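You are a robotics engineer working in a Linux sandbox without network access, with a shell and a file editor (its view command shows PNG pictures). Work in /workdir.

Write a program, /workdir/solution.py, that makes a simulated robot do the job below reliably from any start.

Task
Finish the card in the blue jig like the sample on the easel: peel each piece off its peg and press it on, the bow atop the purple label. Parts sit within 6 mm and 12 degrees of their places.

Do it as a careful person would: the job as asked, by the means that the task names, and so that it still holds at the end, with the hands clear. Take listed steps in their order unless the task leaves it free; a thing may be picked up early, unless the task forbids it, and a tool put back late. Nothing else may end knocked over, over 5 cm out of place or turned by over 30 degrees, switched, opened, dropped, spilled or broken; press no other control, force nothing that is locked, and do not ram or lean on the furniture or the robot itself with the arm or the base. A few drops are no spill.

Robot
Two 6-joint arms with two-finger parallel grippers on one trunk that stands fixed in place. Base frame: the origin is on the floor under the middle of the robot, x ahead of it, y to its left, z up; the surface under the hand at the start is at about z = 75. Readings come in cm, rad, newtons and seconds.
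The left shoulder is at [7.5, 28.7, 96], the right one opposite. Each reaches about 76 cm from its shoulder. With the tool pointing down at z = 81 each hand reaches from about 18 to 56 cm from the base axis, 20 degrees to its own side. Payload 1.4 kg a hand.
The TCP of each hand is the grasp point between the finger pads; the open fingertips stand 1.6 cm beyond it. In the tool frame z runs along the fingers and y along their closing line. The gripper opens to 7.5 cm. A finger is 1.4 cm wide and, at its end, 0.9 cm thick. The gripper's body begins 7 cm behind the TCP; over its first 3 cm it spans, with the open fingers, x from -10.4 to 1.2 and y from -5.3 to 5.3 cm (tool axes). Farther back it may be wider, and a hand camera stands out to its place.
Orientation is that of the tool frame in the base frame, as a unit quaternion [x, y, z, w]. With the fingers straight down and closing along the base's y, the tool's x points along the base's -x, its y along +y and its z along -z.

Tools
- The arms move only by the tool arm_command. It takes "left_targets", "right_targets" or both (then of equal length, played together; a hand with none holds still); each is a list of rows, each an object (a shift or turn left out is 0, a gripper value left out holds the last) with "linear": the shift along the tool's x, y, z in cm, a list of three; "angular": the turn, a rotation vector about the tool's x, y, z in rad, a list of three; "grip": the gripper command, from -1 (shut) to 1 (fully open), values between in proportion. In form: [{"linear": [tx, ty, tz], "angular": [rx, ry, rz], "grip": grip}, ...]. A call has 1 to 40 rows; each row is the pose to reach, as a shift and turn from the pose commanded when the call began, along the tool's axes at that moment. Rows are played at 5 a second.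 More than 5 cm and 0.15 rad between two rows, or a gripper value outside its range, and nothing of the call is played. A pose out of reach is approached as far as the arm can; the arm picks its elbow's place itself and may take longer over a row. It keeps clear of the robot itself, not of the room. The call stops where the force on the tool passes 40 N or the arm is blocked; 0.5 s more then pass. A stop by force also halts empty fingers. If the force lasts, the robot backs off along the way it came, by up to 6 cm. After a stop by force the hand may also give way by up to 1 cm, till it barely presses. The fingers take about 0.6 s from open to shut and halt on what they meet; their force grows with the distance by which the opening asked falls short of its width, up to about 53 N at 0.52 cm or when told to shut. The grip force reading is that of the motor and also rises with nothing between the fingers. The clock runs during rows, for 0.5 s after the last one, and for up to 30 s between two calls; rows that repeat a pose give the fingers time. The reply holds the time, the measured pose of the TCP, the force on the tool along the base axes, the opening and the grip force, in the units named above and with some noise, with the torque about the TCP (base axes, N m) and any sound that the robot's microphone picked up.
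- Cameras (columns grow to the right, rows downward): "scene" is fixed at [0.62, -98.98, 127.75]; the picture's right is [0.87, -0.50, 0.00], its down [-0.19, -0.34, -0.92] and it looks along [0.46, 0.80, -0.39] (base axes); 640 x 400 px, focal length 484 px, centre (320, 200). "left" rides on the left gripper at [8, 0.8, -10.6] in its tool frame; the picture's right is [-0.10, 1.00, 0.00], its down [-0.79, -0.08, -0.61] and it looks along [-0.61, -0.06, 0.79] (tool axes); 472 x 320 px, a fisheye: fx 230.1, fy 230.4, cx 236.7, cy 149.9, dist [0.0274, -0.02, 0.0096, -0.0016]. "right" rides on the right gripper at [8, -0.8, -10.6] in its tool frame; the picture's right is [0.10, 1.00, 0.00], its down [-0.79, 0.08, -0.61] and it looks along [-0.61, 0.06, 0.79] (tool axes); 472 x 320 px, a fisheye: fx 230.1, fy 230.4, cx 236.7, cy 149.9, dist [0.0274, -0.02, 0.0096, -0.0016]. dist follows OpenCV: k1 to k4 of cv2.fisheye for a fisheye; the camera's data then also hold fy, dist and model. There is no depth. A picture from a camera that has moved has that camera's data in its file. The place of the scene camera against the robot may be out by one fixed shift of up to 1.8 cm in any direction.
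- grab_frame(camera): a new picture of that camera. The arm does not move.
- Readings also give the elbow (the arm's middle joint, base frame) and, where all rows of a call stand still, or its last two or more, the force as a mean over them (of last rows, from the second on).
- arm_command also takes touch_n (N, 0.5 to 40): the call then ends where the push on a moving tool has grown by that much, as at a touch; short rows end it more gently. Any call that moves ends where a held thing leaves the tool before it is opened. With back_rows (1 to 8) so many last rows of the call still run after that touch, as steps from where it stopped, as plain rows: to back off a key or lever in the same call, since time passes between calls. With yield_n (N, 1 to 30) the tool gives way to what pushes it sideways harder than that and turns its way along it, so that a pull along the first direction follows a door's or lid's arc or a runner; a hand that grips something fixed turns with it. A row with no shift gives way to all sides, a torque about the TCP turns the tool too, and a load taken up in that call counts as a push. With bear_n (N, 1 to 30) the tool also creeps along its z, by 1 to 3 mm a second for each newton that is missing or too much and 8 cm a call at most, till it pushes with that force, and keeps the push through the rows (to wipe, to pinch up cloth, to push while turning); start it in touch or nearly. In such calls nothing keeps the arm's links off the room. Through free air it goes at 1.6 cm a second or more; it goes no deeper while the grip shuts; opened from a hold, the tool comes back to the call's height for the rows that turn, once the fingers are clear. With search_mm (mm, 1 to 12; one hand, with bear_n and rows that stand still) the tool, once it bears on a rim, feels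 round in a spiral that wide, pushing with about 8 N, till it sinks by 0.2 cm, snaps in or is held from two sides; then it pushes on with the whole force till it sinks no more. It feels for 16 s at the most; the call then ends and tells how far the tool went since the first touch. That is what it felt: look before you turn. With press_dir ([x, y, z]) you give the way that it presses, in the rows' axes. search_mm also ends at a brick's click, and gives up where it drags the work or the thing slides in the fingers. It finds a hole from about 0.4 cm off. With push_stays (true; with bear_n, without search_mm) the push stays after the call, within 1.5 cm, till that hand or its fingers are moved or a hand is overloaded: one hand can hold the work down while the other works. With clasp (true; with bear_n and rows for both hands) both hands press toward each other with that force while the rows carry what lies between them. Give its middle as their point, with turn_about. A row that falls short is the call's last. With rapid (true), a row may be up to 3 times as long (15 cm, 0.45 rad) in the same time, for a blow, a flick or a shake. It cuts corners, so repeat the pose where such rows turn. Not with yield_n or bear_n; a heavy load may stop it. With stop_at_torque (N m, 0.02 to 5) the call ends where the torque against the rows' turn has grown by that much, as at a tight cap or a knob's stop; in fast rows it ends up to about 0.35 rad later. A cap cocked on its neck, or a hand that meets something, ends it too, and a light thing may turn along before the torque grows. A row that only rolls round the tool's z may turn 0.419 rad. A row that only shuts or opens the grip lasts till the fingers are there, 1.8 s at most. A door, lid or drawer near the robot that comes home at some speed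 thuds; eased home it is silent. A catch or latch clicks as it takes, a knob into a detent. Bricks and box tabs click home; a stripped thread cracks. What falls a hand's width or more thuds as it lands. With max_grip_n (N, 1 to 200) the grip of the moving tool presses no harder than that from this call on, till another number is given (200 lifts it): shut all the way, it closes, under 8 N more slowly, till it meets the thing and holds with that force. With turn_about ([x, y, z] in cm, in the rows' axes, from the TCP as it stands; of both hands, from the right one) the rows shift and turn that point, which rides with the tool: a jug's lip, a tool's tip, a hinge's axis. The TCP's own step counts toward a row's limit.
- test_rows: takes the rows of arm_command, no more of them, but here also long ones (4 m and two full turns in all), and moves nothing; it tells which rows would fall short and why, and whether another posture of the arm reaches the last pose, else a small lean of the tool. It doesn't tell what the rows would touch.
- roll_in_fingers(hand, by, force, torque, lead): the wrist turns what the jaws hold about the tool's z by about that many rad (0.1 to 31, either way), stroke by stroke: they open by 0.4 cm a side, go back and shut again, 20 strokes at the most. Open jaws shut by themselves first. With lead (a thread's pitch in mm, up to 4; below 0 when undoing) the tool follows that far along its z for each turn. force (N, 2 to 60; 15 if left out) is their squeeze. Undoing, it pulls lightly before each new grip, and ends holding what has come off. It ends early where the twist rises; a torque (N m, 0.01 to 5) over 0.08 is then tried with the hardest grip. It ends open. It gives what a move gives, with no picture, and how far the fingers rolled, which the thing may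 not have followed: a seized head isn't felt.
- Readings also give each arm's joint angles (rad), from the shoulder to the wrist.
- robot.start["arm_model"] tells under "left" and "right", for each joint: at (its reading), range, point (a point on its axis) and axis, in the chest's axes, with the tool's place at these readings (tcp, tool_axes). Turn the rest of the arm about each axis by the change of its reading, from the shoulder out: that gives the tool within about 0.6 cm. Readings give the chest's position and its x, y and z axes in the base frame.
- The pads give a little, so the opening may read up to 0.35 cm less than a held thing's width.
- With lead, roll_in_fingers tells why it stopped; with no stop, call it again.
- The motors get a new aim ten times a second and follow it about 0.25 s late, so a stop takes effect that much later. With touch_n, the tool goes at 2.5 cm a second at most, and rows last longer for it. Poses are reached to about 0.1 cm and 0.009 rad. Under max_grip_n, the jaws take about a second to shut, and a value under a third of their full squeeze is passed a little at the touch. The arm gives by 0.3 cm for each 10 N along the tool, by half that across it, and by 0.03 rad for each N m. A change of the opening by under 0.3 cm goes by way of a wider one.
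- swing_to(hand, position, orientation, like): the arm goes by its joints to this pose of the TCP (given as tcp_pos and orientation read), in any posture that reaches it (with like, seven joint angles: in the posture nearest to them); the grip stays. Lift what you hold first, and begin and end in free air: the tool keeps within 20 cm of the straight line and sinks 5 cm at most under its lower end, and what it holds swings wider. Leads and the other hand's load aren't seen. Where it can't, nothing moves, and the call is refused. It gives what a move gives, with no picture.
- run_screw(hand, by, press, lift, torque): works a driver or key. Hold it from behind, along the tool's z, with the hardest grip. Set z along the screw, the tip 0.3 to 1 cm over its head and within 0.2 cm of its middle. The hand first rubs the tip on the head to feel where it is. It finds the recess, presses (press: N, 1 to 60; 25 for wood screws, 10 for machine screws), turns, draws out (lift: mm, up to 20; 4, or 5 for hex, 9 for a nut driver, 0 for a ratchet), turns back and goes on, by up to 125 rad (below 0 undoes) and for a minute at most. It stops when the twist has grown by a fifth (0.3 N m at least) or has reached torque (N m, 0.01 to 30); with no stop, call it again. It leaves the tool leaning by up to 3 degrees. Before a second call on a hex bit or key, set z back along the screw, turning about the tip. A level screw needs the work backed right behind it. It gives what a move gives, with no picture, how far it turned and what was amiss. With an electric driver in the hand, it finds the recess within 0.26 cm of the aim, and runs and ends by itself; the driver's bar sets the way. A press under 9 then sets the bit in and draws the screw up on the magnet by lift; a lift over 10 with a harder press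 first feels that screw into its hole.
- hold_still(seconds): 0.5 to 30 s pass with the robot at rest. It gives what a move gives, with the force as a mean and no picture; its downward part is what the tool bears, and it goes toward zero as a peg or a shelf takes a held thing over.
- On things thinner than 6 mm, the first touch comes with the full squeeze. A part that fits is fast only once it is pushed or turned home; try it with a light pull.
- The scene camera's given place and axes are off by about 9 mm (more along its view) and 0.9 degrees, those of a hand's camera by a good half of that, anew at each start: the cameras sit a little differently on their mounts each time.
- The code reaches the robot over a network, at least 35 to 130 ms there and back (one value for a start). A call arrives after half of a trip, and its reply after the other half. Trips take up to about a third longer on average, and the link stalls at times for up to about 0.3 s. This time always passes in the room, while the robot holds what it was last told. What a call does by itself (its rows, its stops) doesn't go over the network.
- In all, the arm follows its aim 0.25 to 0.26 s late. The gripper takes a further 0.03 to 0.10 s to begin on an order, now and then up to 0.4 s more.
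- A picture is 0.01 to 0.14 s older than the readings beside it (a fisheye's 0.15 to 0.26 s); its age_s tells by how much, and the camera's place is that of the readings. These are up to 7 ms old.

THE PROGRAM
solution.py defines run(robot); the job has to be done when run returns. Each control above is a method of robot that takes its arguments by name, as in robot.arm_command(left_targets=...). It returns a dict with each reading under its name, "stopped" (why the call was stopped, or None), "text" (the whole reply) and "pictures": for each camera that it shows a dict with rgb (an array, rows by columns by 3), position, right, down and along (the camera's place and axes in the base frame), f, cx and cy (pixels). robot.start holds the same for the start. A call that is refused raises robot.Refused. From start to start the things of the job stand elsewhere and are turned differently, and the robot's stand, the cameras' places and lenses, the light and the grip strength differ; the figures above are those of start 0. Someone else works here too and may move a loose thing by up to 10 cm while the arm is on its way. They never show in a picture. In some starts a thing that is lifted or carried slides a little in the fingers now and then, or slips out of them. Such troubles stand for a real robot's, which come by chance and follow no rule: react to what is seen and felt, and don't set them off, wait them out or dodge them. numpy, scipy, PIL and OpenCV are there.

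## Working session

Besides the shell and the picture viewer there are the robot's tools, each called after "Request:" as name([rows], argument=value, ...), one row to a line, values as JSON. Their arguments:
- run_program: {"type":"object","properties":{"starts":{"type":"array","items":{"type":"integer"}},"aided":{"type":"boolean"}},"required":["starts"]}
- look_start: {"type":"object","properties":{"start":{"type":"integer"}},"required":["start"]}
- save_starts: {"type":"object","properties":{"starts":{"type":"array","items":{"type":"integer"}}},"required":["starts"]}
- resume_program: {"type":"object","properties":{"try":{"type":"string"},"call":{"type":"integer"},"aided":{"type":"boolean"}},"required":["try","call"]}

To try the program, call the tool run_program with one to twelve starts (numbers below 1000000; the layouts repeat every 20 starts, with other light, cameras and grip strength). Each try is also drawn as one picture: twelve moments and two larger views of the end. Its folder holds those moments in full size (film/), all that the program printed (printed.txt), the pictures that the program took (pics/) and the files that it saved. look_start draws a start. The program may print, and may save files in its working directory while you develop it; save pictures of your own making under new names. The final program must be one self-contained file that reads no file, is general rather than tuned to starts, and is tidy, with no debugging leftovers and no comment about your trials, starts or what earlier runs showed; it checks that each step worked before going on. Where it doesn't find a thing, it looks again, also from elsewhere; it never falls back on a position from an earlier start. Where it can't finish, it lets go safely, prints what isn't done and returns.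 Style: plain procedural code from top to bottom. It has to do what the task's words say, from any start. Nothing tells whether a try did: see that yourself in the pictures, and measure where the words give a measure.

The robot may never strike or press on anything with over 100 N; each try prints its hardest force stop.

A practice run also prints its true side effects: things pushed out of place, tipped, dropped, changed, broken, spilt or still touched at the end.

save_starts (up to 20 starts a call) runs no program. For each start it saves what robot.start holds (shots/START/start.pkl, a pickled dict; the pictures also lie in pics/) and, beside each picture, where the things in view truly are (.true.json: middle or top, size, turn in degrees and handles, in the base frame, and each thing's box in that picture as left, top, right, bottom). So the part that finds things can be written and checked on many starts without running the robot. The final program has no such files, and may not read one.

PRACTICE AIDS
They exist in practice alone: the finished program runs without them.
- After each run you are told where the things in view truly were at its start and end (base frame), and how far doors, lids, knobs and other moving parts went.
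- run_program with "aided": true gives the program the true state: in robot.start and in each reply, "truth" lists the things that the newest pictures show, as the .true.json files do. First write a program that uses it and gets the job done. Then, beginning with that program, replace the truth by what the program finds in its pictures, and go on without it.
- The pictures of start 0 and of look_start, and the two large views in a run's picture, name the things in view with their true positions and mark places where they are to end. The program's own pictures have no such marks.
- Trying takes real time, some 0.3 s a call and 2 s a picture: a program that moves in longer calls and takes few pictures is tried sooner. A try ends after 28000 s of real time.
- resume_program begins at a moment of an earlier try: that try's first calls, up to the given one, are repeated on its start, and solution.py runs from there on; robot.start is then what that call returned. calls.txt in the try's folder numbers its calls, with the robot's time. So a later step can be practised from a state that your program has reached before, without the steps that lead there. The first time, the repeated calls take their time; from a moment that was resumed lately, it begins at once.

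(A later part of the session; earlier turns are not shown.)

```bash
cd /workdir; cat src/70_plan.py src/80_act.py
```

```text
# ---------------------------------------------------------------- planning a grasp

def rise(heights, poses, gaps):
    """How far the poses must rise for the fingers to be free at all these gaps."""
    return np.max([-clearance(heights, poses, finger_points(g)).min(-1) for g in gaps], 0).clip(0)


def grasps(piece, at, heights, makeshift=False):
    """The ways to grip a piece at a pose; with makeshift, also the poorer ones that a tight spot may call for."""
    frames, widths, costs = grips_of(piece["name"], piece["outline"], makeshift)
    leans = np.radians(np.arange(-24, 37, 4)) if makeshift else LEANS
    index, lean, along, spare = combinations(np.arange(len(frames)), leans, [1, 0] if at[2, 2] < 0.995 else [1], [1.3, 0.7])
    frames, width = at @ frames[index], widths[index]
    slope = np.arcsin(frames[:, 2, 1])
    R = spin(np.arctan2(-frames[:, 0, 1], frames[:, 1, 1])) @ turn(np.outer(slope * along, [1, 0, 0])) @ pointing_down(0, lean)
    corner = 0.45 * np.clip(lean / 0.35, -1, 1)
    underside = frames[:, :3, 3] - piece["face"] * at[:3, 2]
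    sink = np.where(width < KNOT, -0.22, -0.13) if piece["name"] == "bow" else np.full(len(width), 0.2)
    poses = pose(R, underside - corner[:, None] * R[:, :, 0] - sink[:, None] * UP)
    skewed = width / 2 * np.abs(np.sin(slope)) * (1 - along)
    poses[:, 2, 3] -= skewed
    opening = np.minimum(width + spare, FULL_GAP)
    lift = rise(heights, poses, [opening, width])
    poses[:, 2, 3] += lift
    bite = min(piece["thick"], 0.62) + sink - np.maximum(0, lift - 0.2 * np.abs(np.sin(lean)))
    cost = costs[index] + 3 * np.abs(lean) + 14 * lean ** 2 + 1.0 * (spare < 1) + 12 * np.maximum(0, 0.4 - bite)
    ledge = rise(heights, raised(poses, -0.25), [width]) - rise(heights, raised(poses, -0.25), [opening + 1])
    near = rise(widened(heights, 0.2), poses, [opening, width]).clip(0, 0.5)
    cost += 3 * skewed + 2 * np.abs(slope) + 12 * ledge.clip(0) + 4 * near
    ways = {"pose": poses, "width": width, "opening": opening, "grounded": lift > 0.15, "cost": cost}
    return {key: values[bite > 0.24] for key, values in ways.items()}


def releases(w, hand, held, width, places, heights):
    """For each hold (the piece in the tool's axes) and each place: the tool's pose, the fall left, and the cost."""
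    poses = places @ inv(held)[:, None]
    width = np.broadcast_to(width[:, None], poses.shape[:2])
    fall = rise(heights, poses, [width, width + 0.7])
    poses[..., 2, 3] += fall
    return poses, fall, effort(w, hand, poses) + 4 * fall + 20 * np.maximum(0, fall - 0.6)


def wobble(width):
    """A cost for bringing the bow to its goal by the knot, where it can turn between the pads."""
    return 6.0 * (width < KNOT)


def goals(piece):
    """The poses that will do for a piece: the moon may lie any way round, and a rake end for end or farther in."""
    if piece["stroke"]:
        shift, yaw = combinations([0.0, 0.2, 0.4, 0.6], [0.0, np.pi])
        return piece["goal"] @ flat(shift, 0, 0, yaw)
    return piece["goal"] @ flat(0, 0, 0, np.radians(np.arange(0, 360, 20 if piece["name"] == "moon" else 360)))


def waiting_places(w, piece, heights):
    """Free, level places beside the card where a piece can be gripped anew, and the cost of going on from each."""
    points = lattice(np.arange(9, 42.0), np.arange(-9, 19.0)).reshape(-1, 3)
    points = points[np.argsort(np.linalg.norm(carry(w["station"], points)[:, :2] - [36, 0], axis=1))]
    places = flat(points[:, :1], points[:, 1:2], 0, np.radians(np.arange(0, 360, 30)))
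    rim = along_rim(piece["outline"], 0.6)
    rim *= 1 + 0.7 / np.linalg.norm(rim, axis=1)[:, None]
    around = height_at(heights, carry(places, np.concatenate([0.3 * rim, 0.7 * rim, rim])))
    places[..., 2, 3] = around.max(-1) + piece["face"]
    free, chosen = (np.ptp(around, axis=-1) < 0.05) & (around.max(-1) < 0.7), []
    for i in np.flatnonzero(free.sum(1) > 3):
        if len(chosen) < 14 and all(np.linalg.norm(points[i] - points[j]) > 3.5 for j in chosen):
            chosen.append(i)
    places = places[chosen][free[chosen]]
    level = flat(0, 0, piece["face"])
    ways = grasps(piece, level, np.zeros(MAP_SHAPE))
    held, onward = inv(ways["pose"]) @ level, 14 + 0.1 * places[:, 0, 3]
    for hand in HANDS:
        cost = ways["cost"] + wobble(ways["width"]) + releases(w, hand, held, ways["width"], goals(piece), heights)[2].min(1)
        order = [i for i in np.argsort(cost) if cost[i] < 12 and ways["opening"][i] > ways["width"][i] + 1][:30]
        if order and len(places):
            poses = places @ inv(held[order])[:, None]
            cramped = rise(heights, poses, [ways[key][order, None] + np.zeros(len(places)) for key in ("opening", "width")])
            onward = np.minimum(onward, (cost[order, None] + effort(w, hand, poses) + 20 * cramped).min(0))
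    for earlier in piece["waits"]:
        miss = difference(places, earlier)
        onward += 3 + 10 * ((np.linalg.norm(miss[:, 3:], axis=1) < 3) & (np.abs(miss[:, 2]) < 0.4))
    return places, onward


def best_delivery(w, piece, options, heights, ready):
    """Among options (hand, holds, widths, costs), the cheapest way to the goal or else to a waiting place."""
    best = {"cost": np.inf}
    for final in (True, False) if ready else (False,):
        if best["cost"] < 7:
            break
        places, onward = (goals(piece), 0) if final else waiting_places(w, piece, heights)
        for hand, held, width, cost in options:
            order = np.argsort(cost)[:5000 // max(1, len(places))]
            order = order[cost[order] < np.inf]
            if len(order) and len(places):
                poses, fall, total = releases(w, hand, held[order], width[order], places, heights)
                total += cost[order, None] + onward + (wobble(width[order, None]) if final else 4)
                total[fall > (0.75 if final else 1.5)] = np.inf
                i, j = np.unravel_index(total.argmin(), total.shape)
                if total[i, j] < best["cost"]:
                    best = {"cost": total[i, j], "hand": hand, "index": order[i], "place": places[j], "final": final,
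                            "fall": fall[i, j]}
    return best if best["cost"] < np.inf else None


def retrial(piece, hand, poses):
    """A cost for poses like those from which this hand has failed at the piece."""
    cost = np.zeros(len(poses))
    for failed_hand, failed in piece["failed"]:
        angle, distance = np.linalg.norm(difference(poses, failed).reshape(-1, 2, 3), axis=2).T
        cost += (hand == failed_hand) * (2 * ((angle < 0.4) & (distance < 1.5)) + 2 * ((angle < 0.06) & (distance < 0.3)))
    return cost


def choose_grasp(w, piece, ready):
    """The hand and the grasp that bring a piece nearest to its goal, or None."""
    heights, found = widened(obstacles(w, piece), 0.15), []
    for makeshift in (False, True):
        ways, options = grasps(piece, piece["pose"], heights, makeshift), []
        for hand in HANDS if len(ways["cost"]) else []:
            cost = ways["cost"] + effort(w, hand, ways["pose"]) + 0.5 * blindness(w, hand, ways["pose"])
            cost += retrial(piece, hand, ways["pose"])
            options.append((hand, inv(ways["pose"]) @ piece["pose"], ways["width"], cost))
        best = best_delivery(w, piece, options, heights, ready)
        if best:
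            found.append({key: values[best["index"]] for key, values in ways.items()} | best)
            if best["cost"] < 11:
                break
    return min(found, key=lambda grasp: grasp["cost"], default=None)


# ---------------------------------------------------------------- taking, laying and pressing

def lift(w, hand, height, step=0.6):
    return glide(w, hand, above(w, hand, tips(w, hand), height), step)


def back_off(w, hand):
    """Rise clear of the work and open the hand."""
    w["load"].pop(hand, None)
    lift(w, hand, 3.2)
    set_gap(w, hand, FULL_GAP)


def touch_down(w, hand, goal, beyond=0.0):
    """Sink to a pose, or that far beyond it, until the tool bears on something. Gives how far above the pose it rests."""
    for attempt in range(6):
        stopped = glide(w, hand, raised(goal, -0.1 - min(beyond, 0.15 * attempt)), 0.2)
        height, push = tips(w, hand)[2, 3] - goal[2, 3], bearing(w, hand)
        if stopped or height < 0.02 - beyond or push > (3.5 if height < 0.15 else 8):
            break
    return height


def ease_off(w, hand):
    """Take the arm's weight off whatever the tool bears on."""
    for _ in range(3):
        if bearing(w, hand) > 2.5:
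            lift(w, hand, 0.03 * bearing(w, hand))


def hover_over(w, hand, piece, grasp):
    """Come down over a piece in stages, aiming anew at each. Gives the grasp's pose, or None if the piece is not there."""
    goal = grasp["pose"]
    if not travel(w, hand, above(w, hand, goal, 3.2)):
        return None
    set_gap(w, hand, grasp["opening"])
    for height in (1.5, 0.8):
        view = look(w, hand)
        T, shown, match = fit_piece(w, [view], piece, piece["pose"], LEVEL)
        if match[0] > 0.75 and shown[0] > 0.5 and np.linalg.norm(T[:3, 3] - piece["pose"][:3, 3]) < 0.6:
            goal, piece["pose"] = T @ inv(piece["pose"]) @ goal, T
        elif in_sight(w, view["camera"][:3, 3], piece["pose"][:3, 3], 1.0):
            return None
        glide(w, hand, above(w, hand, goal, height), 0.6)
    return goal if settle(w, hand, above(w, hand, goal, 0.7)) else None


def load_points(piece, held):
    return carry(held, piece["outline"] * [[[1]], [[0.5]]] - piece["face"] * UP).reshape(-1, 3)


def in_hand(w, hand, piece, held):
    """The held piece in the tool's axes, as the hand's camera sees it; None if it is gone.

    A bow that is held across its knot or a loop lies square to the pads."""
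    view = look(w, hand)
    if not holds(w, hand):
        return None
    squared = piece["name"] == "bow" and gap(w, hand) < KNOT
    if squared:
        pivot = inv(held)[:3, 3] * [1, 1, 0]
        held = held @ flat(*pivot, np.arctan(-held[1, 0] / held[1, 1])) @ flat(*-pivot)
    spread = (0.03, 0.03, 0.003 if squared else 0.3, 0.6, 0.6, 0.03)
    T, shown, match = fit_piece(w, [view], piece, view["tips"] @ held, spread, (0.5, 0.25, 0.12))
    if piece["name"] == "label":
        T = upright([view], piece, T)
    if match[0] > 0.7:
        held = inv(view["tips"]) @ T
    w["load"][hand] = load_points(piece, held)
    return held


def card_rim_seen(w, view):
    """How many points of the card's rim the view shows where they belong."""
    rim = w["edges"][(w["edges"][:, 6:9] == COLOURS["card"]).all(1)]
    return locate_camera(dict(w, edges=rim), view, view["camera"], (1e-3, 0.02), (4, 3))[1]


def on_card(piece):
    card = {"pose": np.eye(4), "outline": np.c_[box(*PLATES[0][2]), np.zeros(4)]}
    return overlap(piece, piece["pose"], 0.0, card) is not None


def peel(w, hand, piece):
    """Twist a gripped piece off the card. False, with the card back in the jig, if the card keeps coming along."""
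    seated, start = card_rim_seen(w, look(w, hand)), tips(w, hand)
    for twist in (0.12, 0.25):
        for angle in (twist, -twist, 0.0):
            glide(w, hand, piece["pose"] @ flat(0, 0, 0, angle) @ inv(piece["pose"]) @ start)
        lift(w, hand, 1.0, 0.4)
        if card_rim_seen(w, look(w, hand)) >= 0.65 * seated:
            return True
        settle(w, hand, raised(start, 0.35))
        touch_down(w, hand, start)
        ease_off(w, hand)
    return False


def pick(w, piece, grasp):
    """Grip a piece and lift it. Gives its pose in the tool's axes, or None."""
    hand = grasp["hand"]
    take_turn(w, hand)
    goal = hover_over(w, hand, piece, grasp)
    if goal is not None and touch_down(w, hand, goal, 0.5 * grasp["grounded"]) < 0.3:
        ease_off(w, hand)
        gripped = not set_gap(w, hand, 0, GRIP_N) and 0.5 * grasp["width"] < gap(w, hand) < grasp["width"] + 0.5
        start = tips(w, hand)
        if gripped and (not on_card(piece) or peel(w, hand, piece)):
            held = inv(start) @ piece["pose"]
            w["load"][hand] = load_points(piece, held)
            glide(w, hand, above(w, hand, start, 2.2), 0.4)
            held = in_hand(w, hand, piece, held)
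            if held is not None:
                return held
        elif gap(w, hand) > 0.6:
            set_gap(w, hand, gap(w, hand) + 0.8)
    piece["failed"].append((hand, grasp["pose"]))
    piece["setbacks"] += 1
    back_off(w, hand)
    return None


def bring(w, hand, piece, held, way):
    """Carry the piece to a place, aiming anew on the way down. Gives its pose in the tool's axes, or None."""
    place = raised(way["place"], way["fall"])
    if not travel(w, hand, above(w, hand, place @ inv(held), 2.0)):
        return None
    for height in (1.0, 0.55):
        held = in_hand(w, hand, piece, held)
        if held is None:
            return None
        glide(w, hand, above(w, hand, place @ inv(held), height), 0.5)
    if not settle(w, hand, above(w, hand, place @ inv(held), 0.5)):
        return None
    touch_down(w, hand, raised(place @ inv(held), 0.12))
    ease_off(w, hand)
    return held


def put_down(w, hand, piece, held, way):
    """Set the piece down at a place and let go. False if it could not be brought there."""
    held = bring(w, hand, piece, held, way)
    if held is None:
        return False
    set_gap(w, hand, gap(w, hand) + 0.8)
    piece["pose"] = raised(tips(w, hand) @ held, -way["fall"])
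    piece["waits"] += [way["place"]] * (not way["final"])
    return True


def sweep(w, hand, piece, held, way):
    """Make the piece's stroke along the slab, edging away from the slab where there is room, and rise again."""
    held = bring(w, hand, piece, held, way)
    for share in (0.35, 0.7, 1.0, 0.8) if held is not None else ():
        poses = flat(share * piece["stroke"], share * np.linspace(0.7, 0, 8), way["fall"]) @ way["place"] @ inv(held)
        blocked = rise(w["fixed"], poses, [gap(w, hand)])
        if blocked.min() > 0.3 or glide(w, hand, above(w, hand, poses[blocked.argmin()], 0.0), 0.15):
            break
    lift(w, hand, 3.2)


def move_piece(w, piece, ready):
    """Take a piece to its goal if it is ready for it and in reach, or else to a waiting place.

    A bow that lies aslant shifts as it is gripped, so it is first laid flat."""
    ready = ready and (piece["name"] != "bow" or piece["pose"][2, 2] > 0.99)
    grasp = choose_grasp(w, piece, ready)
    if grasp is None or (grasp["cost"] > AWKWARD and not piece["hemmed"]):
        piece["hemmed"] = True
        piece["setbacks"] += 2
        return
    held, hand = pick(w, piece, grasp), grasp["hand"]
    if held is None:
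        return
    origin = piece["pose"]
    piece.update(pose=None, hemmed=False, failed=[])
    redraw(w)
    heights = widened(obstacles(w), 0.15)
    option = (hand, held[None], np.array([gap(w, hand) + 0.1]), np.zeros(1))
    ways = [best_delivery(w, piece, [option], heights, ready), {"place": origin, "fall": 0.0, "final": False}]
    if piece["stroke"] and ways[0] and ways[0]["final"]:
        sweep(w, hand, piece, held, ways.pop(0))
    if not any(way and holds(w, hand) and put_down(w, hand, piece, held, way) for way in ways) and holds(w, hand):
        touch_down(w, hand, raised(tips(w, hand), 0.3 - headroom(w, tips(w, hand), hand)))
        set_gap(w, hand, gap(w, hand) + 0.8)
    if piece["pose"] is None:
        T = tips(w, hand) @ held
        piece["pose"] = flat(T[0, 3], T[1, 3], height_at(heights, T[:3, 3]) + piece["face"], heading(T))
    back_off(w, hand)
    redraw(w)


def misplacement(piece):
    """How far a piece is from its goal: cm and degrees."""
    miss = difference(piece["pose"], piece["goal"])
    return np.linalg.norm(miss[3:]), np.degrees(np.linalg.norm(miss[:2 if piece["name"] == "moon" else 3]))


def press(w, piece):
    """Press a piece on with the shut fingertips. True if they bore on it."""
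    yaw, lean = combinations(np.radians(np.arange(0, 360, 15)), LEANS[1:-1])
    R, top = pointing_down(yaw, lean), piece["pose"][:3, 3] + (piece["thick"] - piece["face"]) * UP
    poses = pose(R, top - 0.6 * np.clip(lean / 0.2, -1, 1)[:, None] * R[:, :, 0])
    costs = {hand: 6 * np.abs(lean) + 20 * rise(widened(w["fixed"], 0.15), poses, [0.1]) + effort(w, hand, poses)
             + retrial(piece, hand, poses) + 2 * (hand not in w["at_work"]) for hand in HANDS}
    hand = min(HANDS, key=lambda hand: costs[hand].min())
    goal, bore = poses[costs[hand].argmin()], False
    if costs[hand].min() > 20:
        return False
    take_turn(w, hand)
    if travel(w, hand, above(w, hand, goal, 2.5)):
        look(w, hand)
        set_gap(w, hand, 0.1, 10)
        glide(w, hand, above(w, hand, goal, 1.0), 0.6)
        if settle(w, hand, above(w, hand, goal, 0.6)) and touch_down(w, hand, goal, 0.5) < 0.35:
            stopped = command(w, hand, [{}] * 20, bear_n=PRESS_N, press_dir=(tips(w, hand)[:3, :3].T @ -UP).tolist())
            bore = not stopped and bearing(w, hand) > 8 and is_at(w, hand, goal, 0.8, 0.2)
        back_off(w, hand)
    piece["failed"] += [(hand, goal)] * (not bore)
    return bore


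def overlap(piece, at, margin, other):
    """The corners of the area that the other piece shares with the piece, laid at a pose and widened by a margin."""
    rim = carry(at, piece["outline"])[:, None, :2] + oval(0, 0, margin, margin)
    outline = carry(other["pose"], other["outline"])[:, :2]
    area, corners = cv2.intersectConvexConvex(cv2.convexHull(np.float32(rim).reshape(-1, 2)), np.float32(outline))
    return corners[:, 0] if area > 0.1 else None


def lies_on(upper, lower):
    shared = overlap(lower, lower["pose"], 0.0, upper)
    if shared is None:
        return False
    tops = [T[2, 3] - (shared.mean(0) - T[:2, 3]) @ T[:2, 2] / T[2, 2] for T in (upper["pose"], lower["pose"])]
    return tops[0] > tops[1] + 0.15


def under_slab(w, piece):
    return (w["station"] @ piece["pose"])[0, 3] < SLAB_FRONT + 3


def stranded(w, piece):
    """Whether a piece lies so far under the slab that the fingers cannot get at it."""
    return under_slab(w, piece) and (len(piece["failed"]) > 4 or choose_grasp(w, piece, False) is None)


def next_piece(w):
    """The piece to work on, and whether its goal is ready for it. The rake waits while it may be needed."""
    pieces = w["pieces"]
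    loose = [p for p in pieces.values() if not p["pressed"] and p["pose"] is not None and p["tries"] < TRIES]
    due = [p for p in loose if all(pieces[name]["pressed"] for name in p["base"])]
    if not due:
        return None, False
    piece = min(due, key=lambda p: p["setbacks"] // 2)
    for step in range(len(loose)):
        others = [p for p in loose if p is not piece]
        on_goal = [p for p in others if overlap(piece, piece["goal"], 1.2, p) is not None and misplacement(piece)[0] > 0.5]
        beside = [p for p in others if overlap(piece, piece["pose"], 3.0, p) is not None and not p["hemmed"]]
        first = on_goal + [p for p in others if piece["name"] == RAKE and under_slab(w, p) and (p["hemmed"] or stranded(w, p))]
        blocking = [p for p in others if lies_on(p, piece)] + first * (step == 0) + beside * piece["hemmed"]
        if not blocking:
            break
        piece = blocking[0]
    return piece, any(p is piece for p in due) and not first


def rake_out(w, piece, rake):
    """Draw a piece out from under the slab with the long side of another, which meets its far end first."""
    rim, goal = carry(piece["pose"], piece["outline"]), rake["goal"]
    side = 1 if rim[rim[:, 0].argmin(), 1] < rim[rim[:, 0].argmax(), 1] else -1
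    y = piece["pose"][1, 3] + SLAB_FRONT + 1.9 - (w["station"] @ piece["pose"])[0, 3]
    start = flat(side * ((side * rim[:, 0]).min() - 1.6), y, 0.95, -np.pi / 2) @ pose(turn([0, RAKE_DIP, 0]), [0, 0, 0])
    piece.update(hemmed=True, failed=[])
    if measure(w, rake):
        rake.update(goal=start, stroke=side * RAKE_STROKE)
        move_piece(w, rake, True)
        rake.update(goal=goal, stroke=0.0)


def lay_pieces(w):
    """Bring the pieces to their places and press them on, as long as there is one to work on."""
    vain_searches, rake = 0, w["pieces"][RAKE]
    while True:
        if any(piece["pose"] is None for piece in w["pieces"].values()) and vain_searches < 2:
            vain_searches += not search(w)
        piece, ready = next_piece(w)
        if piece is None:
            return
        piece["tries"] += 1
        if measure(w, piece):
            distance, angle = misplacement(piece)
            if ready and distance < 0.44 and angle < 9.5:
                piece["pressed"] = press(w, piece)
            elif piece is not rake and rake["pose"] is not None and not rake["pressed"] and stranded(w, piece):
                rake_out(w, piece, rake)
            else:
                move_piece(w, piece, ready)


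def check_card(w):
    """Look the pressed pieces over again; those out of place are to be done anew. True if all are in place."""
    views = []
    for _ in range(2):
        views += filter(None, [look_at(w, np.array([0, 0.5, 1.2]), 21, views)])
    for piece in w["pieces"].values():
        if piece["pressed"] and views:
            T, shown, match = fit_piece(w, views, piece, piece["pose"], LEVEL)
            piece["pose"] = upright(views, piece, T)
            distance, angle = misplacement(piece)
            piece["pressed"] = distance < 0.53 and angle < 11 and all(w["pieces"][name]["pressed"] for name in piece["base"])
            if match.max() < 0.6:
                lose(piece)
    return all(piece["pressed"] for piece in w["pieces"].values())


def finish_card(w):
    """Lay the pieces, and go once more over those that the fingers have since worked beside."""
    for _ in range(4):
        lay_pieces(w)
        if check_card(w):
            for name in ("bat", "banner", "pumpkin"):
                press(w, w["pieces"][name])
            if check_card(w):
                return


def run(robot):
    w = new_world(robot)
    if find_station(w):
        draw_maps(w)
        find_easel(w)
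        finish_card(w)
        for hand in sorted(w["at_work"]):
            park(w, hand)
    left = [name for name, piece in w["pieces"].items() if not piece["pressed"]]
    print("Not done: " + ", ".join(left) if left else "All six pieces are pressed on in their places.")
```

View /workdir/runs/052_start99/film.png

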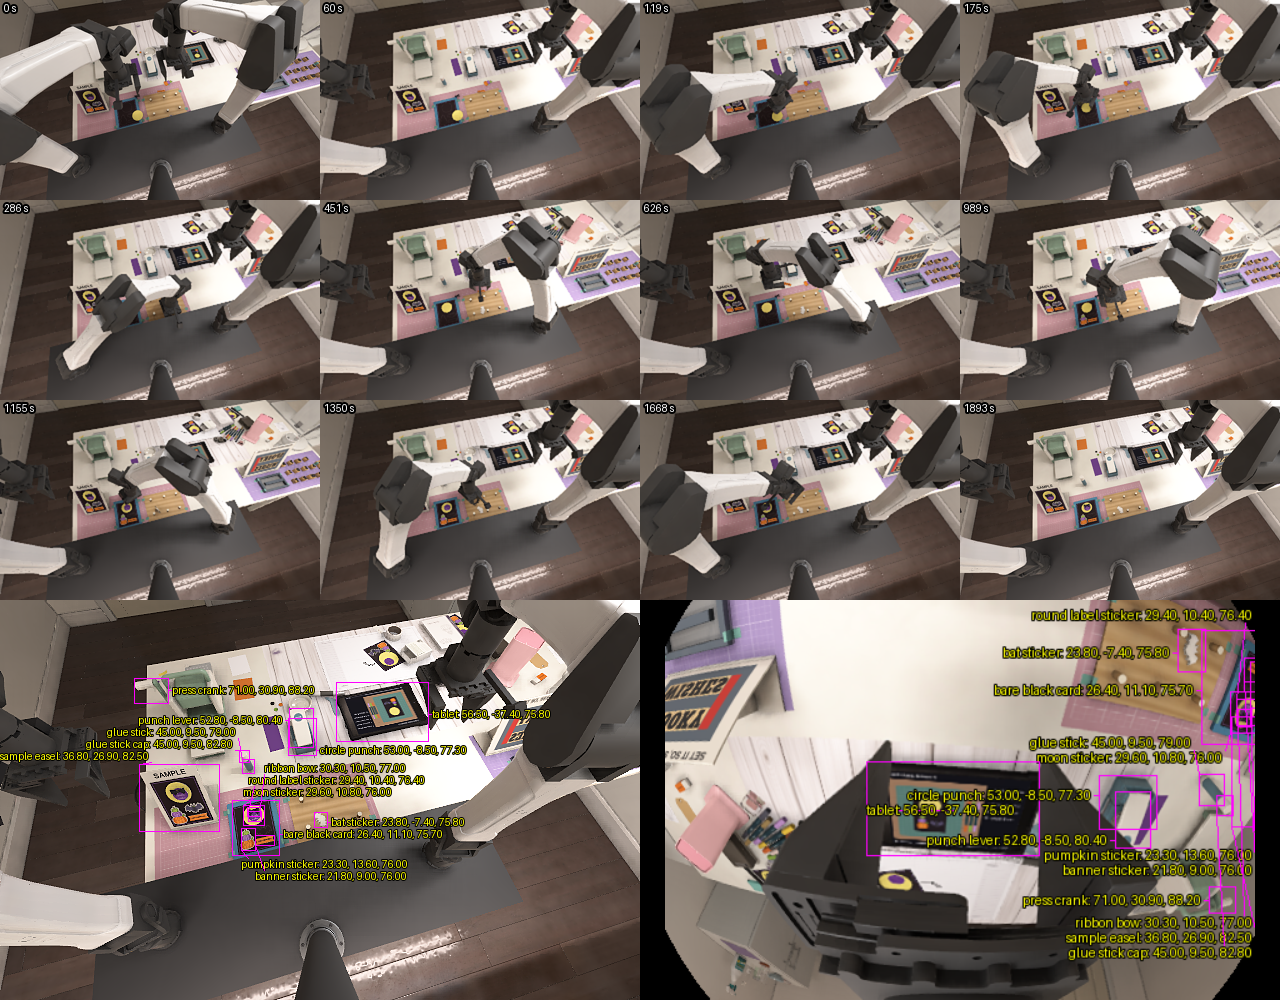

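```bash
cd /workdir; for f in runs/*/log.txt; do grep -E "true\(.* t1[0-9][0-9]\)" $f | grep -oE "(MEASURE|found|PICK|held).{0,12}|true\(.* t1[0-9][0-9]\)" | head -2 | tr '\n' ' ' | sed "s|^\(.\)|$f \1|" ; done | sed 's/runs/\nruns/g'; echo; ls runs/*/log.txt | wc -l; grep -c "left the tool\|the held t" runs/0{3[3-9],4,5}*/log.txt | tr '\n' ' ' | sed 's/runs\///g; s/\/log.txt//g'
```

```text
runs/034_start1/log.txt MEASURE bow try 7 F true(22.9 0.7 1.0 y-153 t180) 
runs/041_start36/log.txt MEASURE bow try 3 T true(-0.5 7.1 1.3 y52 t158) 
runs/046_start17/log.txt true(14.8 -10.8 -69.0 y-62 t125) true(15.5 -10.9 -69.4 y-46 t132) 
runs/046_start57/log.txt true(30.8 -44.2 -74.6 y-44 t180) true(30.8 -44.2 -74.6 y-44 t180) 
runs/052_start99/log.txt MEASURE bat try 2 F true(19.6 -3.4 0.8 y-106 t180) 
114
033_start17:0 033_start19:0 034_start1:2 034_start4:0 034_start5:0 034_start6:0 035_start10:0 035_start11:1 035_start13:0 035_start14:0 035_start7:0 035_start8:1 036_start17:0 037_start11:1 037_start15:0 037_start16:0 037_start18:0 037_start2:0 037_start9:1 038_start1:0 038_start13:1 038_start17:0 038_start19:0 038_start31:1 038_start5:0 039_start17:0 039_start19:0 039_start27:0 039_start31:0 039_start37:2 039_start39:1 040_start17:0 040_start37:0 040_start57:0 040_start77:0 041_start25:1 041_start30:0 041_start35:0 041_start36:0 041_start38:0 041_start39:0 044_start17:0 044_start37:0 044_start57:0 044_start77:0 045_start17:0 045_start37:0 045_start57:0 046_start17:0 046_start37:0 046_start57:0 047_start17:0 047_start37:0 047_start57:0 048_start45:1 048_start50:0 048_start56:0 048_start58:0 048_start59:1 048_start97:0 049_start17:0 049_start37:0 049_start57:0 049_start77:0 050_start117:0 050_start17:2 050_start79:0 050_start99:0 051_start59:0 051_start79:0 052_start79:0 052_start99:3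 
```

```bash
cd /workdir; cat src/45_pieces.py src/60_find.py
```

```text
# ---------------------------------------------------------------- the pieces
# A piece's frame lies in the middle of its printed face, with x to its right and y to its top.

def mirrored(half):
    return np.array(half + [(-x, y) for x, y in half[::-1]], float)


BAT = mirrored([(0.15, 0.78), (0.42, 1.25), (0.45, 0.41), (0.76, 0.5), (1.28, 1.22), (1.93, 0.74), (2.21, -0.39),
                (1.79, -0.2), (1.42, -0.78), (1.01, -0.5), (0.64, -1.05), (0.41, -0.92), (0.2, -1.22)])
BOW = mirrored([(0.3, 0.58), (1.5, 0.95), (1.65, 0.95), (1.65, -0.07), (0.7, -0.05), (1.52, -0.52), (1.17, -0.6),
                (1.1, -0.96), (0.35, -0.1)])
BOW_LOOPS = np.c_[mirrored([(0.3, 0.58), (1.5, 0.95), (1.7, 0.95), (1.7, -0.1)]), np.zeros(8)]
BANNER = mirrored([(2.45, 0.79), (2.15, 0), (2.45, -0.79)])

# In the order of work: coloured parts, white border, thickness, height of the face, and place (x, y, on what).
PIECES = {
    "bat": ({"navy": BAT}, 0.17, 0.4, 0.4, (2.04, -1.89, [])),
    "banner": ({"orange": BANNER}, 0.03, 0.4, 0.4, (2.04, -4.84, [])),
    "pumpkin": ({"orange": oval(0, -1.58, 1.72, 1.14), "lilac": oval(-0.09, 0.29, 1.27, 0.84),
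                 "green": oval(0, 1.62, 0.87, 0.64)}, 0.18, 0.4, 0.4, (-2.66, -3.16, [])),
    "moon": ({"yellow": oval(0, 0, 2.93, 2.93)}, 0.02, 0.4, 0.4, (0.16, 3.19, [])),
    "label": ({"purple": oval(0, 0, 1.78, 1.78)}, 0.02, 0.4, 0.4, (0.56, 2.9, ["moon"])),
    "bow": ({"dark": BOW}, 0.05, 0.8, 0.28, (0.56, 3.83, ["moon", "label"]))}
ROUND = ("moon", "label")
# Only the bow, held across its knot or a loop, is narrower than this.
KNOT = 1.4

# Where the others can be gripped: the turn of the closing line from the piece's y (degrees), a point on it, and a cost.
GRIPS = {"pumpkin": [(90, 0, -1.4, 0.4), (0, 0.05, 1.4, 0.6)], "bat": [(90, 0, -0.1, 0), (0, 0, 0, 0)],
         "banner": [(0, 0, 0, 0), (0, -1.2, 0, 0.4), (0, 1.2, 0, 0.4), (90, 0, 0, 0)],
         "bow": [(90, 0, 0.3, 0), (0, 0, 0, 0.8)]}

# Lettering that tells which way up a piece lies: top left corner, cell size (below 0 for dark ink), and ink.
LETTERING = {
    "label": ((-1.0, 0.2), 0.08, [
        "                          ",
        "   ...            .+      ",
        "  .+++           .#+.     ",
        " .++++.          +#+      ",
        " .+++..... .  ...##+.     ",
        " .+#++###+++++#+####++..  ",
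        ".+..+##################+. ",
        ".#+.+##++######+##++###+. ",
        " ++.+#+......+.......##.  ",
        " ....++             .++   ",
        "     ..             ...   ",
        "                          ",
        "              ...         ",
        "              +#.         ",
        "         .   .##.         ",
        "        ...  +#+   .      ",
        "  .....++.++.###..++++.   ",
        " .++++#+#++#####++#####.  ",
        " .+##+++#+#############.  ",
        " .+++...++++++...++.+++   ",
        "                          "]),
    "banner": ((-1.8, 0.24), -0.06, [
        "                           ..             ...                ",
        " ... .... .++. .+.  ..   .++++......+....++##+.+++..++...+.  ",
        " .++.+++..+##+.+++ .++. .+#++#++++++##++++###++###+.+##++#+  ",
        " .#####+.+###+.+#+ .++...#+..+#+########++###++###..+#####+  ",
        " .######++####++#+ .++..+#+..+#++#######+++#+.+##+..+#####+  ",
        " .##++##+#####++#+..+#+.+#+++++.+#######+.+#++++#++.+#####+  ",
        " .++..+++#+++#++##+++#++.+##+++..+#+++#+..+#+..+#+..++.+##+  ",
        "  ... ..........++++.+.. ..++.   .......  .++.........  .+.  ",
        "                 ..                                          "])}


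def touched(rim, angle, offset):
    """Where the two fingers meet a rim, along a closing line."""
    local = rim @ spin(np.radians(angle))
    span = local[np.abs(local[:, 0] - offset) < 0.7, 1]
    return np.array([span.min(), span.max()]) if len(span) else np.full(2, np.nan)


def grips_of(name, outline, makeshift):
    """Frames with y along a closing line, and for each the piece's width there and a cost.

    With makeshift, any two nearly parallel sides will do."""
    rim, grips = along_rim(BOW_LOOPS if name == "bow" else outline, 0.05), []
    ways = [(angle, 0, 0) for angle in range(0, 180, 15)] if name in ROUND else \
        [(angle + skew, spin(np.radians(angle + skew))[:2, 0] @ (x, y), cost + (skew / 9) ** 2)
         for angle, x, y, cost in GRIPS[name] for skew in (0, -7, 7, -14, 14)]
    if makeshift:
        for angle, offset in product(range(0, 180, 5), np.arange(-1.2, 1.3, 0.4)):
            low, high = (touched(rim, angle, offset + 0.45) - touched(rim, angle, offset - 0.45)) / 0.9
            if abs(high - low) < 0.6 and abs(high + low) < 2.0:
                ways.append((angle, offset, 1 + 8 * abs(high - low) + 2 * abs(high + low) + 2 * abs(offset)))
    for angle, offset, cost in ways:
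        span = touched(rim, angle, offset)
        grips += [(flat(0, 0, 0, np.radians(angle)) @ flat(offset, span.mean(), 0, half), np.ptp(span), cost)
                  for half in (0, np.pi)]
    return [np.array(column) for column in zip(*grips)]


def new_piece(name):
    parts, border, thick, face, (x, y, base) = PIECES[name]
    grid = lattice(*2 * [np.linspace(-3.6, 3.6, 73)])
    depth = {colour: np.array([[cv2.pointPolygonTest(np.float32(outline), (p[0], p[1]), True) for p in row]
                               for row in grid], np.float32) for colour, outline in parts.items()}
    corners = np.concatenate([*parts.values(), [(0.1, 2.75), (1.6, -0.28)] if name == "pumpkin" else [(0, 0)]])
    hull = cv2.convexHull(np.float32(corners[:, None] + oval(0, 0, border, border)).reshape(-1, 2))
    hull = cv2.approxPolyDP(hull, 0.02, True)[:, 0]
    outline = np.c_[hull, np.zeros(len(hull))]
    goal = flat(x, y, PLATES[0][3] + sum(PIECES[below][2] for below in base) + face)
    return {"name": name, "grid": grid, "depth": depth, "outline": outline, "thick": thick, "face": face, "base": base,
            "goal": goal, "stroke": 0.0, "pose": None, "last": None, "pressed": False, "hemmed": False,
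            "tries": 0, "setbacks": 0, "failed": [], "waits": [], "refuted": []}


def colour_maps(w, view):
    """For each colour, how surely each pixel shows it; under "table", which pixels count."""
    if "maps" not in view:
        tints = tint(cv2.GaussianBlur(view["image"], (0, 0), 0.5))
        odds = np.array([np.exp(-((tints - tint(np.minimum(view["gain"] * rgb, 255))) ** 2).sum(-1) / 0.02)
                         for rgb in COLOURS.values()])
        maps = dict(zip(COLOURS, odds / (odds.sum(0) + 1e-3)))
        view["maps"] = dict(maps, dark=maps["black"] + maps["card"], navy=maps["navy"] + 0.7 * maps["black"],
                            table=np.float32(table_pixels(w, view)))
    return view["maps"]


def spot(w, view, piece, middle, reach, avoid):
    """The best match of a piece in the view, in a level area round a middle: score (up to 1) and pose."""
    maps = colour_maps(w, view)
    points = lattice(*(np.arange(m - r - 3.6, m + r + 3.7, 0.2) for m, r in zip(middle, reach)), middle[2])
    pixels = project(view, view["camera"], points)
    shown = sample(maps["table"], pixels)
    planes = {colour: sample(maps[colour], pixels) for colour in piece["depth"]}
    places = points[18:-18, 18:-18]
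    allowed = height_at(w["fixed"], places) == height_at(w["ground"], places)
    for point in avoid:
        allowed &= np.linalg.norm(places[..., :2] - point, axis=-1) > 1.8
    best = (-1.0, None)
    for yaw in [0] if piece["name"] in ROUND else np.arange(0, 360, 12):
        score, turning = 0, cv2.getRotationMatrix2D((36, 36), -yaw, 1)
        for colour, depth in piece["depth"].items():
            depth = cv2.warpAffine(depth, turning, (73, 73), borderValue=-1)[::2, ::2]
            inside, ring = np.float32(depth > 0), np.float32((depth < -0.1) & (depth > -0.7))
            score += cv2.matchTemplate(planes[colour] * (0.35 + 0.65 * shown), inside / inside.sum(), cv2.TM_CCORR)
            score -= cv2.matchTemplate(planes[colour] * (0.3 + 1.2 * shown), ring / ring.sum(), cv2.TM_CCORR)
        _, value, _, (column, row) = cv2.minMaxLoc(score * allowed / len(planes))
        if value > best[0]:
            best = (value, flat(*places[row, column], np.radians(yaw)))
    return best


def fit_piece(w, views, piece, prior, spread, blurs=(0.3, 0.12)):
    """The pose that lays a piece on its colours in all the views; spread is the prior's, in the piece's axes.

    Also gives, for each view, the share of the piece's rim that is in sight and how well that part matches."""
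    x, spread = np.zeros(7), np.array(spread) * [1, 1, 0.01 if piece["name"] in ROUND else 1, 1, 1, 1]
    for blur in blurs:
        terms, step = [], 1 + (blur > 0.2)
        for view in views:
            maps = colour_maps(w, view)
            sigma = 0.8 * blur * view["f"] / np.linalg.norm(view["camera"][:3, 3] - prior[:3, 3])
            table = cv2.GaussianBlur(maps["table"], (0, 0), sigma)
            for colour, depth in piece["depth"].items():
                rim = np.abs(depth[::step, ::step]) < 2 * blur + 0.1
                points = piece["grid"][::step, ::step][rim]
                seen = cv2.GaussianBlur(maps[colour] * maps["table"], (0, 0), sigma) / (table + 1e-3)
                pixels = project(view, view["camera"], carry(prior @ nudge(np.eye(4), x[:6]), points)[None])
                terms.append((view, seen, points, depth[::step, ::step][rim], sample(table, pixels)[0] > 0.7))

        def misses(x):
            T = prior @ nudge(np.eye(4), x[:6])
            return [shown * (map_coordinates(seen, project(view, view["camera"], carry(T, points)).T[::-1], order=1)
                             - ndtr((depth + x[6]) / blur)) for view, seen, points, depth, shown in terms]

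        x = least_squares(lambda x: np.r_[0.25 * soft(np.concatenate(misses(x)), 0.3), x / [*spread, 0.05]], x,
                          max_nfev=12).x
    sums = np.array([(len(term[4]), term[4].sum(), (miss ** 2).sum()) for term, miss in zip(terms, misses(x))])
    total, shown, wrong = sums.reshape(len(views), -1, 3).sum(1).T
    return prior @ nudge(np.eye(4), x[:6]), shown / total, 1 - (wrong + 1) / (0.4 * shown + 1)


def lettering_match(view, piece, poses):
    """How well the lettering matches the view (-1 to 1) at each of the poses, allowing for small shifts."""
    (left, top), cell, rows = LETTERING[piece["name"]]
    ink = np.float32([[np.sign(cell) * " .+#".index(c) for c in row] for row in rows])
    points = lattice(left + abs(cell) * np.arange(-2, ink.shape[1] + 2), top - abs(cell) * np.arange(-2, len(ink) + 2))
    green = np.ascontiguousarray(view["image"][..., 1])
    patches = [sample(green, project(view, view["camera"], points @ T[:3, :3].T + T[:3, 3])) for T in poses]
    return np.array([cv2.matchTemplate(patch, ink, cv2.TM_CCOEFF_NORMED).max() for patch in patches])


# ---------------------------------------------------------------- finding the pieces

LOOSE, LEVEL = (0.3, 0.3, 0.3, 1.0, 1.0, 1.0), (1e-4, 1e-4, 0.3, 0.6, 0.6, 1e-3)


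def upright(views, piece, T):
    """The pose turned so that the piece's lettering reads right."""
    if piece["name"] not in LETTERING:
        return T
    poses = T @ flat(0, 0, 0, np.radians(np.arange(0, 360, 2 if piece["name"] in ROUND else 180)))
    return poses[sum(lettering_match(view, piece, poses) for view in views).argmax()]


def bedded(w, views, piece, T):
    """The pose, raised out of what is under the piece, and laid flat if the piece lies on level ground."""
    rings = along_rim(piece["outline"], 0.3) * np.linspace(0, 1.15, 9)[:, None, None]
    firm = obstacles(w, piece, loose=False)
    for _ in range(2):
        underside = carry(T, rings[:7] - piece["face"] * UP)
        sunk = np.percentile(height_at(firm, underside) - underside[..., 2], 93)
        if 0.05 < sunk < 1.5:
            T = fit_piece(w, views, piece, raised(T, sunk + 0.05), (0.05, 0.05, 0.3, 0.6, 0.6, 0.01))[0]
    around = height_at(obstacles(w, piece), carry(T, rings))
    under = around[:7]
    level, borne = under.max() + piece["face"], np.mean(under > under.max() - 0.05)
    height, tilt = T[2, 3] - level, np.arccos(min(T[2, 2], 1))
    alone = np.ptp(around) < 0.05 and abs(height) < 0.8
    doubt, most = (0.45, 0.4) if piece["name"] == "bow" else (0.35 if borne > 0.9 else 0.12, 0.16)
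    if alone or height > 1.0 or (borne > 0.5 and -0.3 < height < most and tilt < doubt):
        return fit_piece(w, views, piece, flat(T[0, 3], T[1, 3], level, heading(T)), LEVEL)[0]
    return T


def recognise(w, views, piece, areas, avoid=()):
    """The pose of a piece from all the views that show it within the areas (middle, reach), and those views."""
    pumpkin = w["pieces"]["pumpkin"]["pose"]
    if piece["name"] == "banner" and pumpkin is not None:
        avoid = [*avoid, carry(pumpkin, np.array([[0, -1.5, 0]]))[0, :2]]
    spots = [(*spot(w, view, piece, *area, avoid), view) for view in views for area in areas]
    fits = [fit_piece(w, [view], piece, T, LOOSE[:5] + (0.3,))
            for score, T, view in sorted(spots, key=lambda found: -found[0])[:3] if score > 0.3]
    for T, shown, match in sorted(fits, key=lambda fit: -fit[2][0]):
        if shown[0] > 0.5 and match[0] > 0.8 and all(np.linalg.norm(T[:2, 3] - point) > 1.3 for point in avoid):
            T, shown, match = fit_piece(w, views, piece, T, LOOSE)
            good = [v for v, s, m in zip(views, shown, match) if s > 0.5 and m > 0.8]
            if good and len(good) < len(views):
                T = fit_piece(w, good, piece, T, LOOSE)[0]
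            if good:
                return upright(good, piece, bedded(w, good, piece, T)), good
    return None, []


def find_missing(w, views):
    """Look through the views for the pieces whose places are not known. The bare, dark card could pass for the bow."""
    areas = [((20, 6, 0.7), (32, 19)), ((22, 0, PEG_TOP + 0.4), (9, 6))]
    card = lattice(np.linspace(-4.5, 4.5, 7), np.linspace(-6, 6, 9))[..., :2].reshape(-1, 2)
    bare = card[np.linalg.norm(card - PIECES["moon"][4][:2], axis=1) > 4]
    for piece in reversed(w["pieces"].values()):
        if piece["pose"] is None:
            avoid = piece["refuted"] + list(bare) * (piece["name"] == "bow")
            piece["pose"] = recognise(w, views, piece, areas, avoid)[0]
    redraw(w)
    return all(piece["pose"] is not None for piece in w["pieces"].values())


def search(w):
    """Look where the missing pieces were last seen, and then all over, until every piece is found."""
    views = []
    for x, y in [p["last"] for p in w["pieces"].values() if p["pose"] is None and p["last"]] + SURVEY:
        view = look_at(w, np.array([x, y, 0.0]), 24, w["searched"].setdefault((x, y), []))
        if view:
            w["searched"][x, y].append({"camera": view["camera"]})
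            views.append(view)
            if find_missing(w, views[-2:]):
                return True
    for piece in w["pieces"].values():
        piece["refuted"].clear()
    return False


def lose(piece):
    piece.update(last=tuple(piece["pose"][:2, 3].round()), pose=None, pressed=False)


def keep_track(w, views, but):
    """Forget the places of pieces that the views show to be gone, and look for them in the same views."""
    for piece in w["pieces"].values():
        if piece is not but and piece["pose"] is not None and not piece["pressed"]:
            T, shown, match = fit_piece(w, views, piece, piece["pose"], LOOSE)
            if (match[shown > 0.5] > 0.8).sum() > 1:
                piece["pose"] = bedded(w, views, piece, T)
            elif (shown > 0.8).any() and not (match > 0.7).any():
                lose(piece)
    find_missing(w, views)


def measure(w, piece):
    """Measure a piece from two sides. False if it is not where it was thought to be."""
    point, views, found = piece["pose"][:3, 3], [], None
    for _ in range(4):
        view = look_at(w, point, 17.5, views)
        if view is None:
            break
        views.append(view)
        found, good = recognise(w, views, piece, [(point, (3, 3))])
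        if len(good) > 1 or (not good and len(views) > 1):
            break
        point = point if found is None else found[:3, 3]
    if views:
        lose(piece)
        piece["pose"] = found
        piece["refuted"] = [] if found is not None else [*piece["refuted"], point[:2]]
        keep_track(w, views[-2:], piece)
    return found is not None
```

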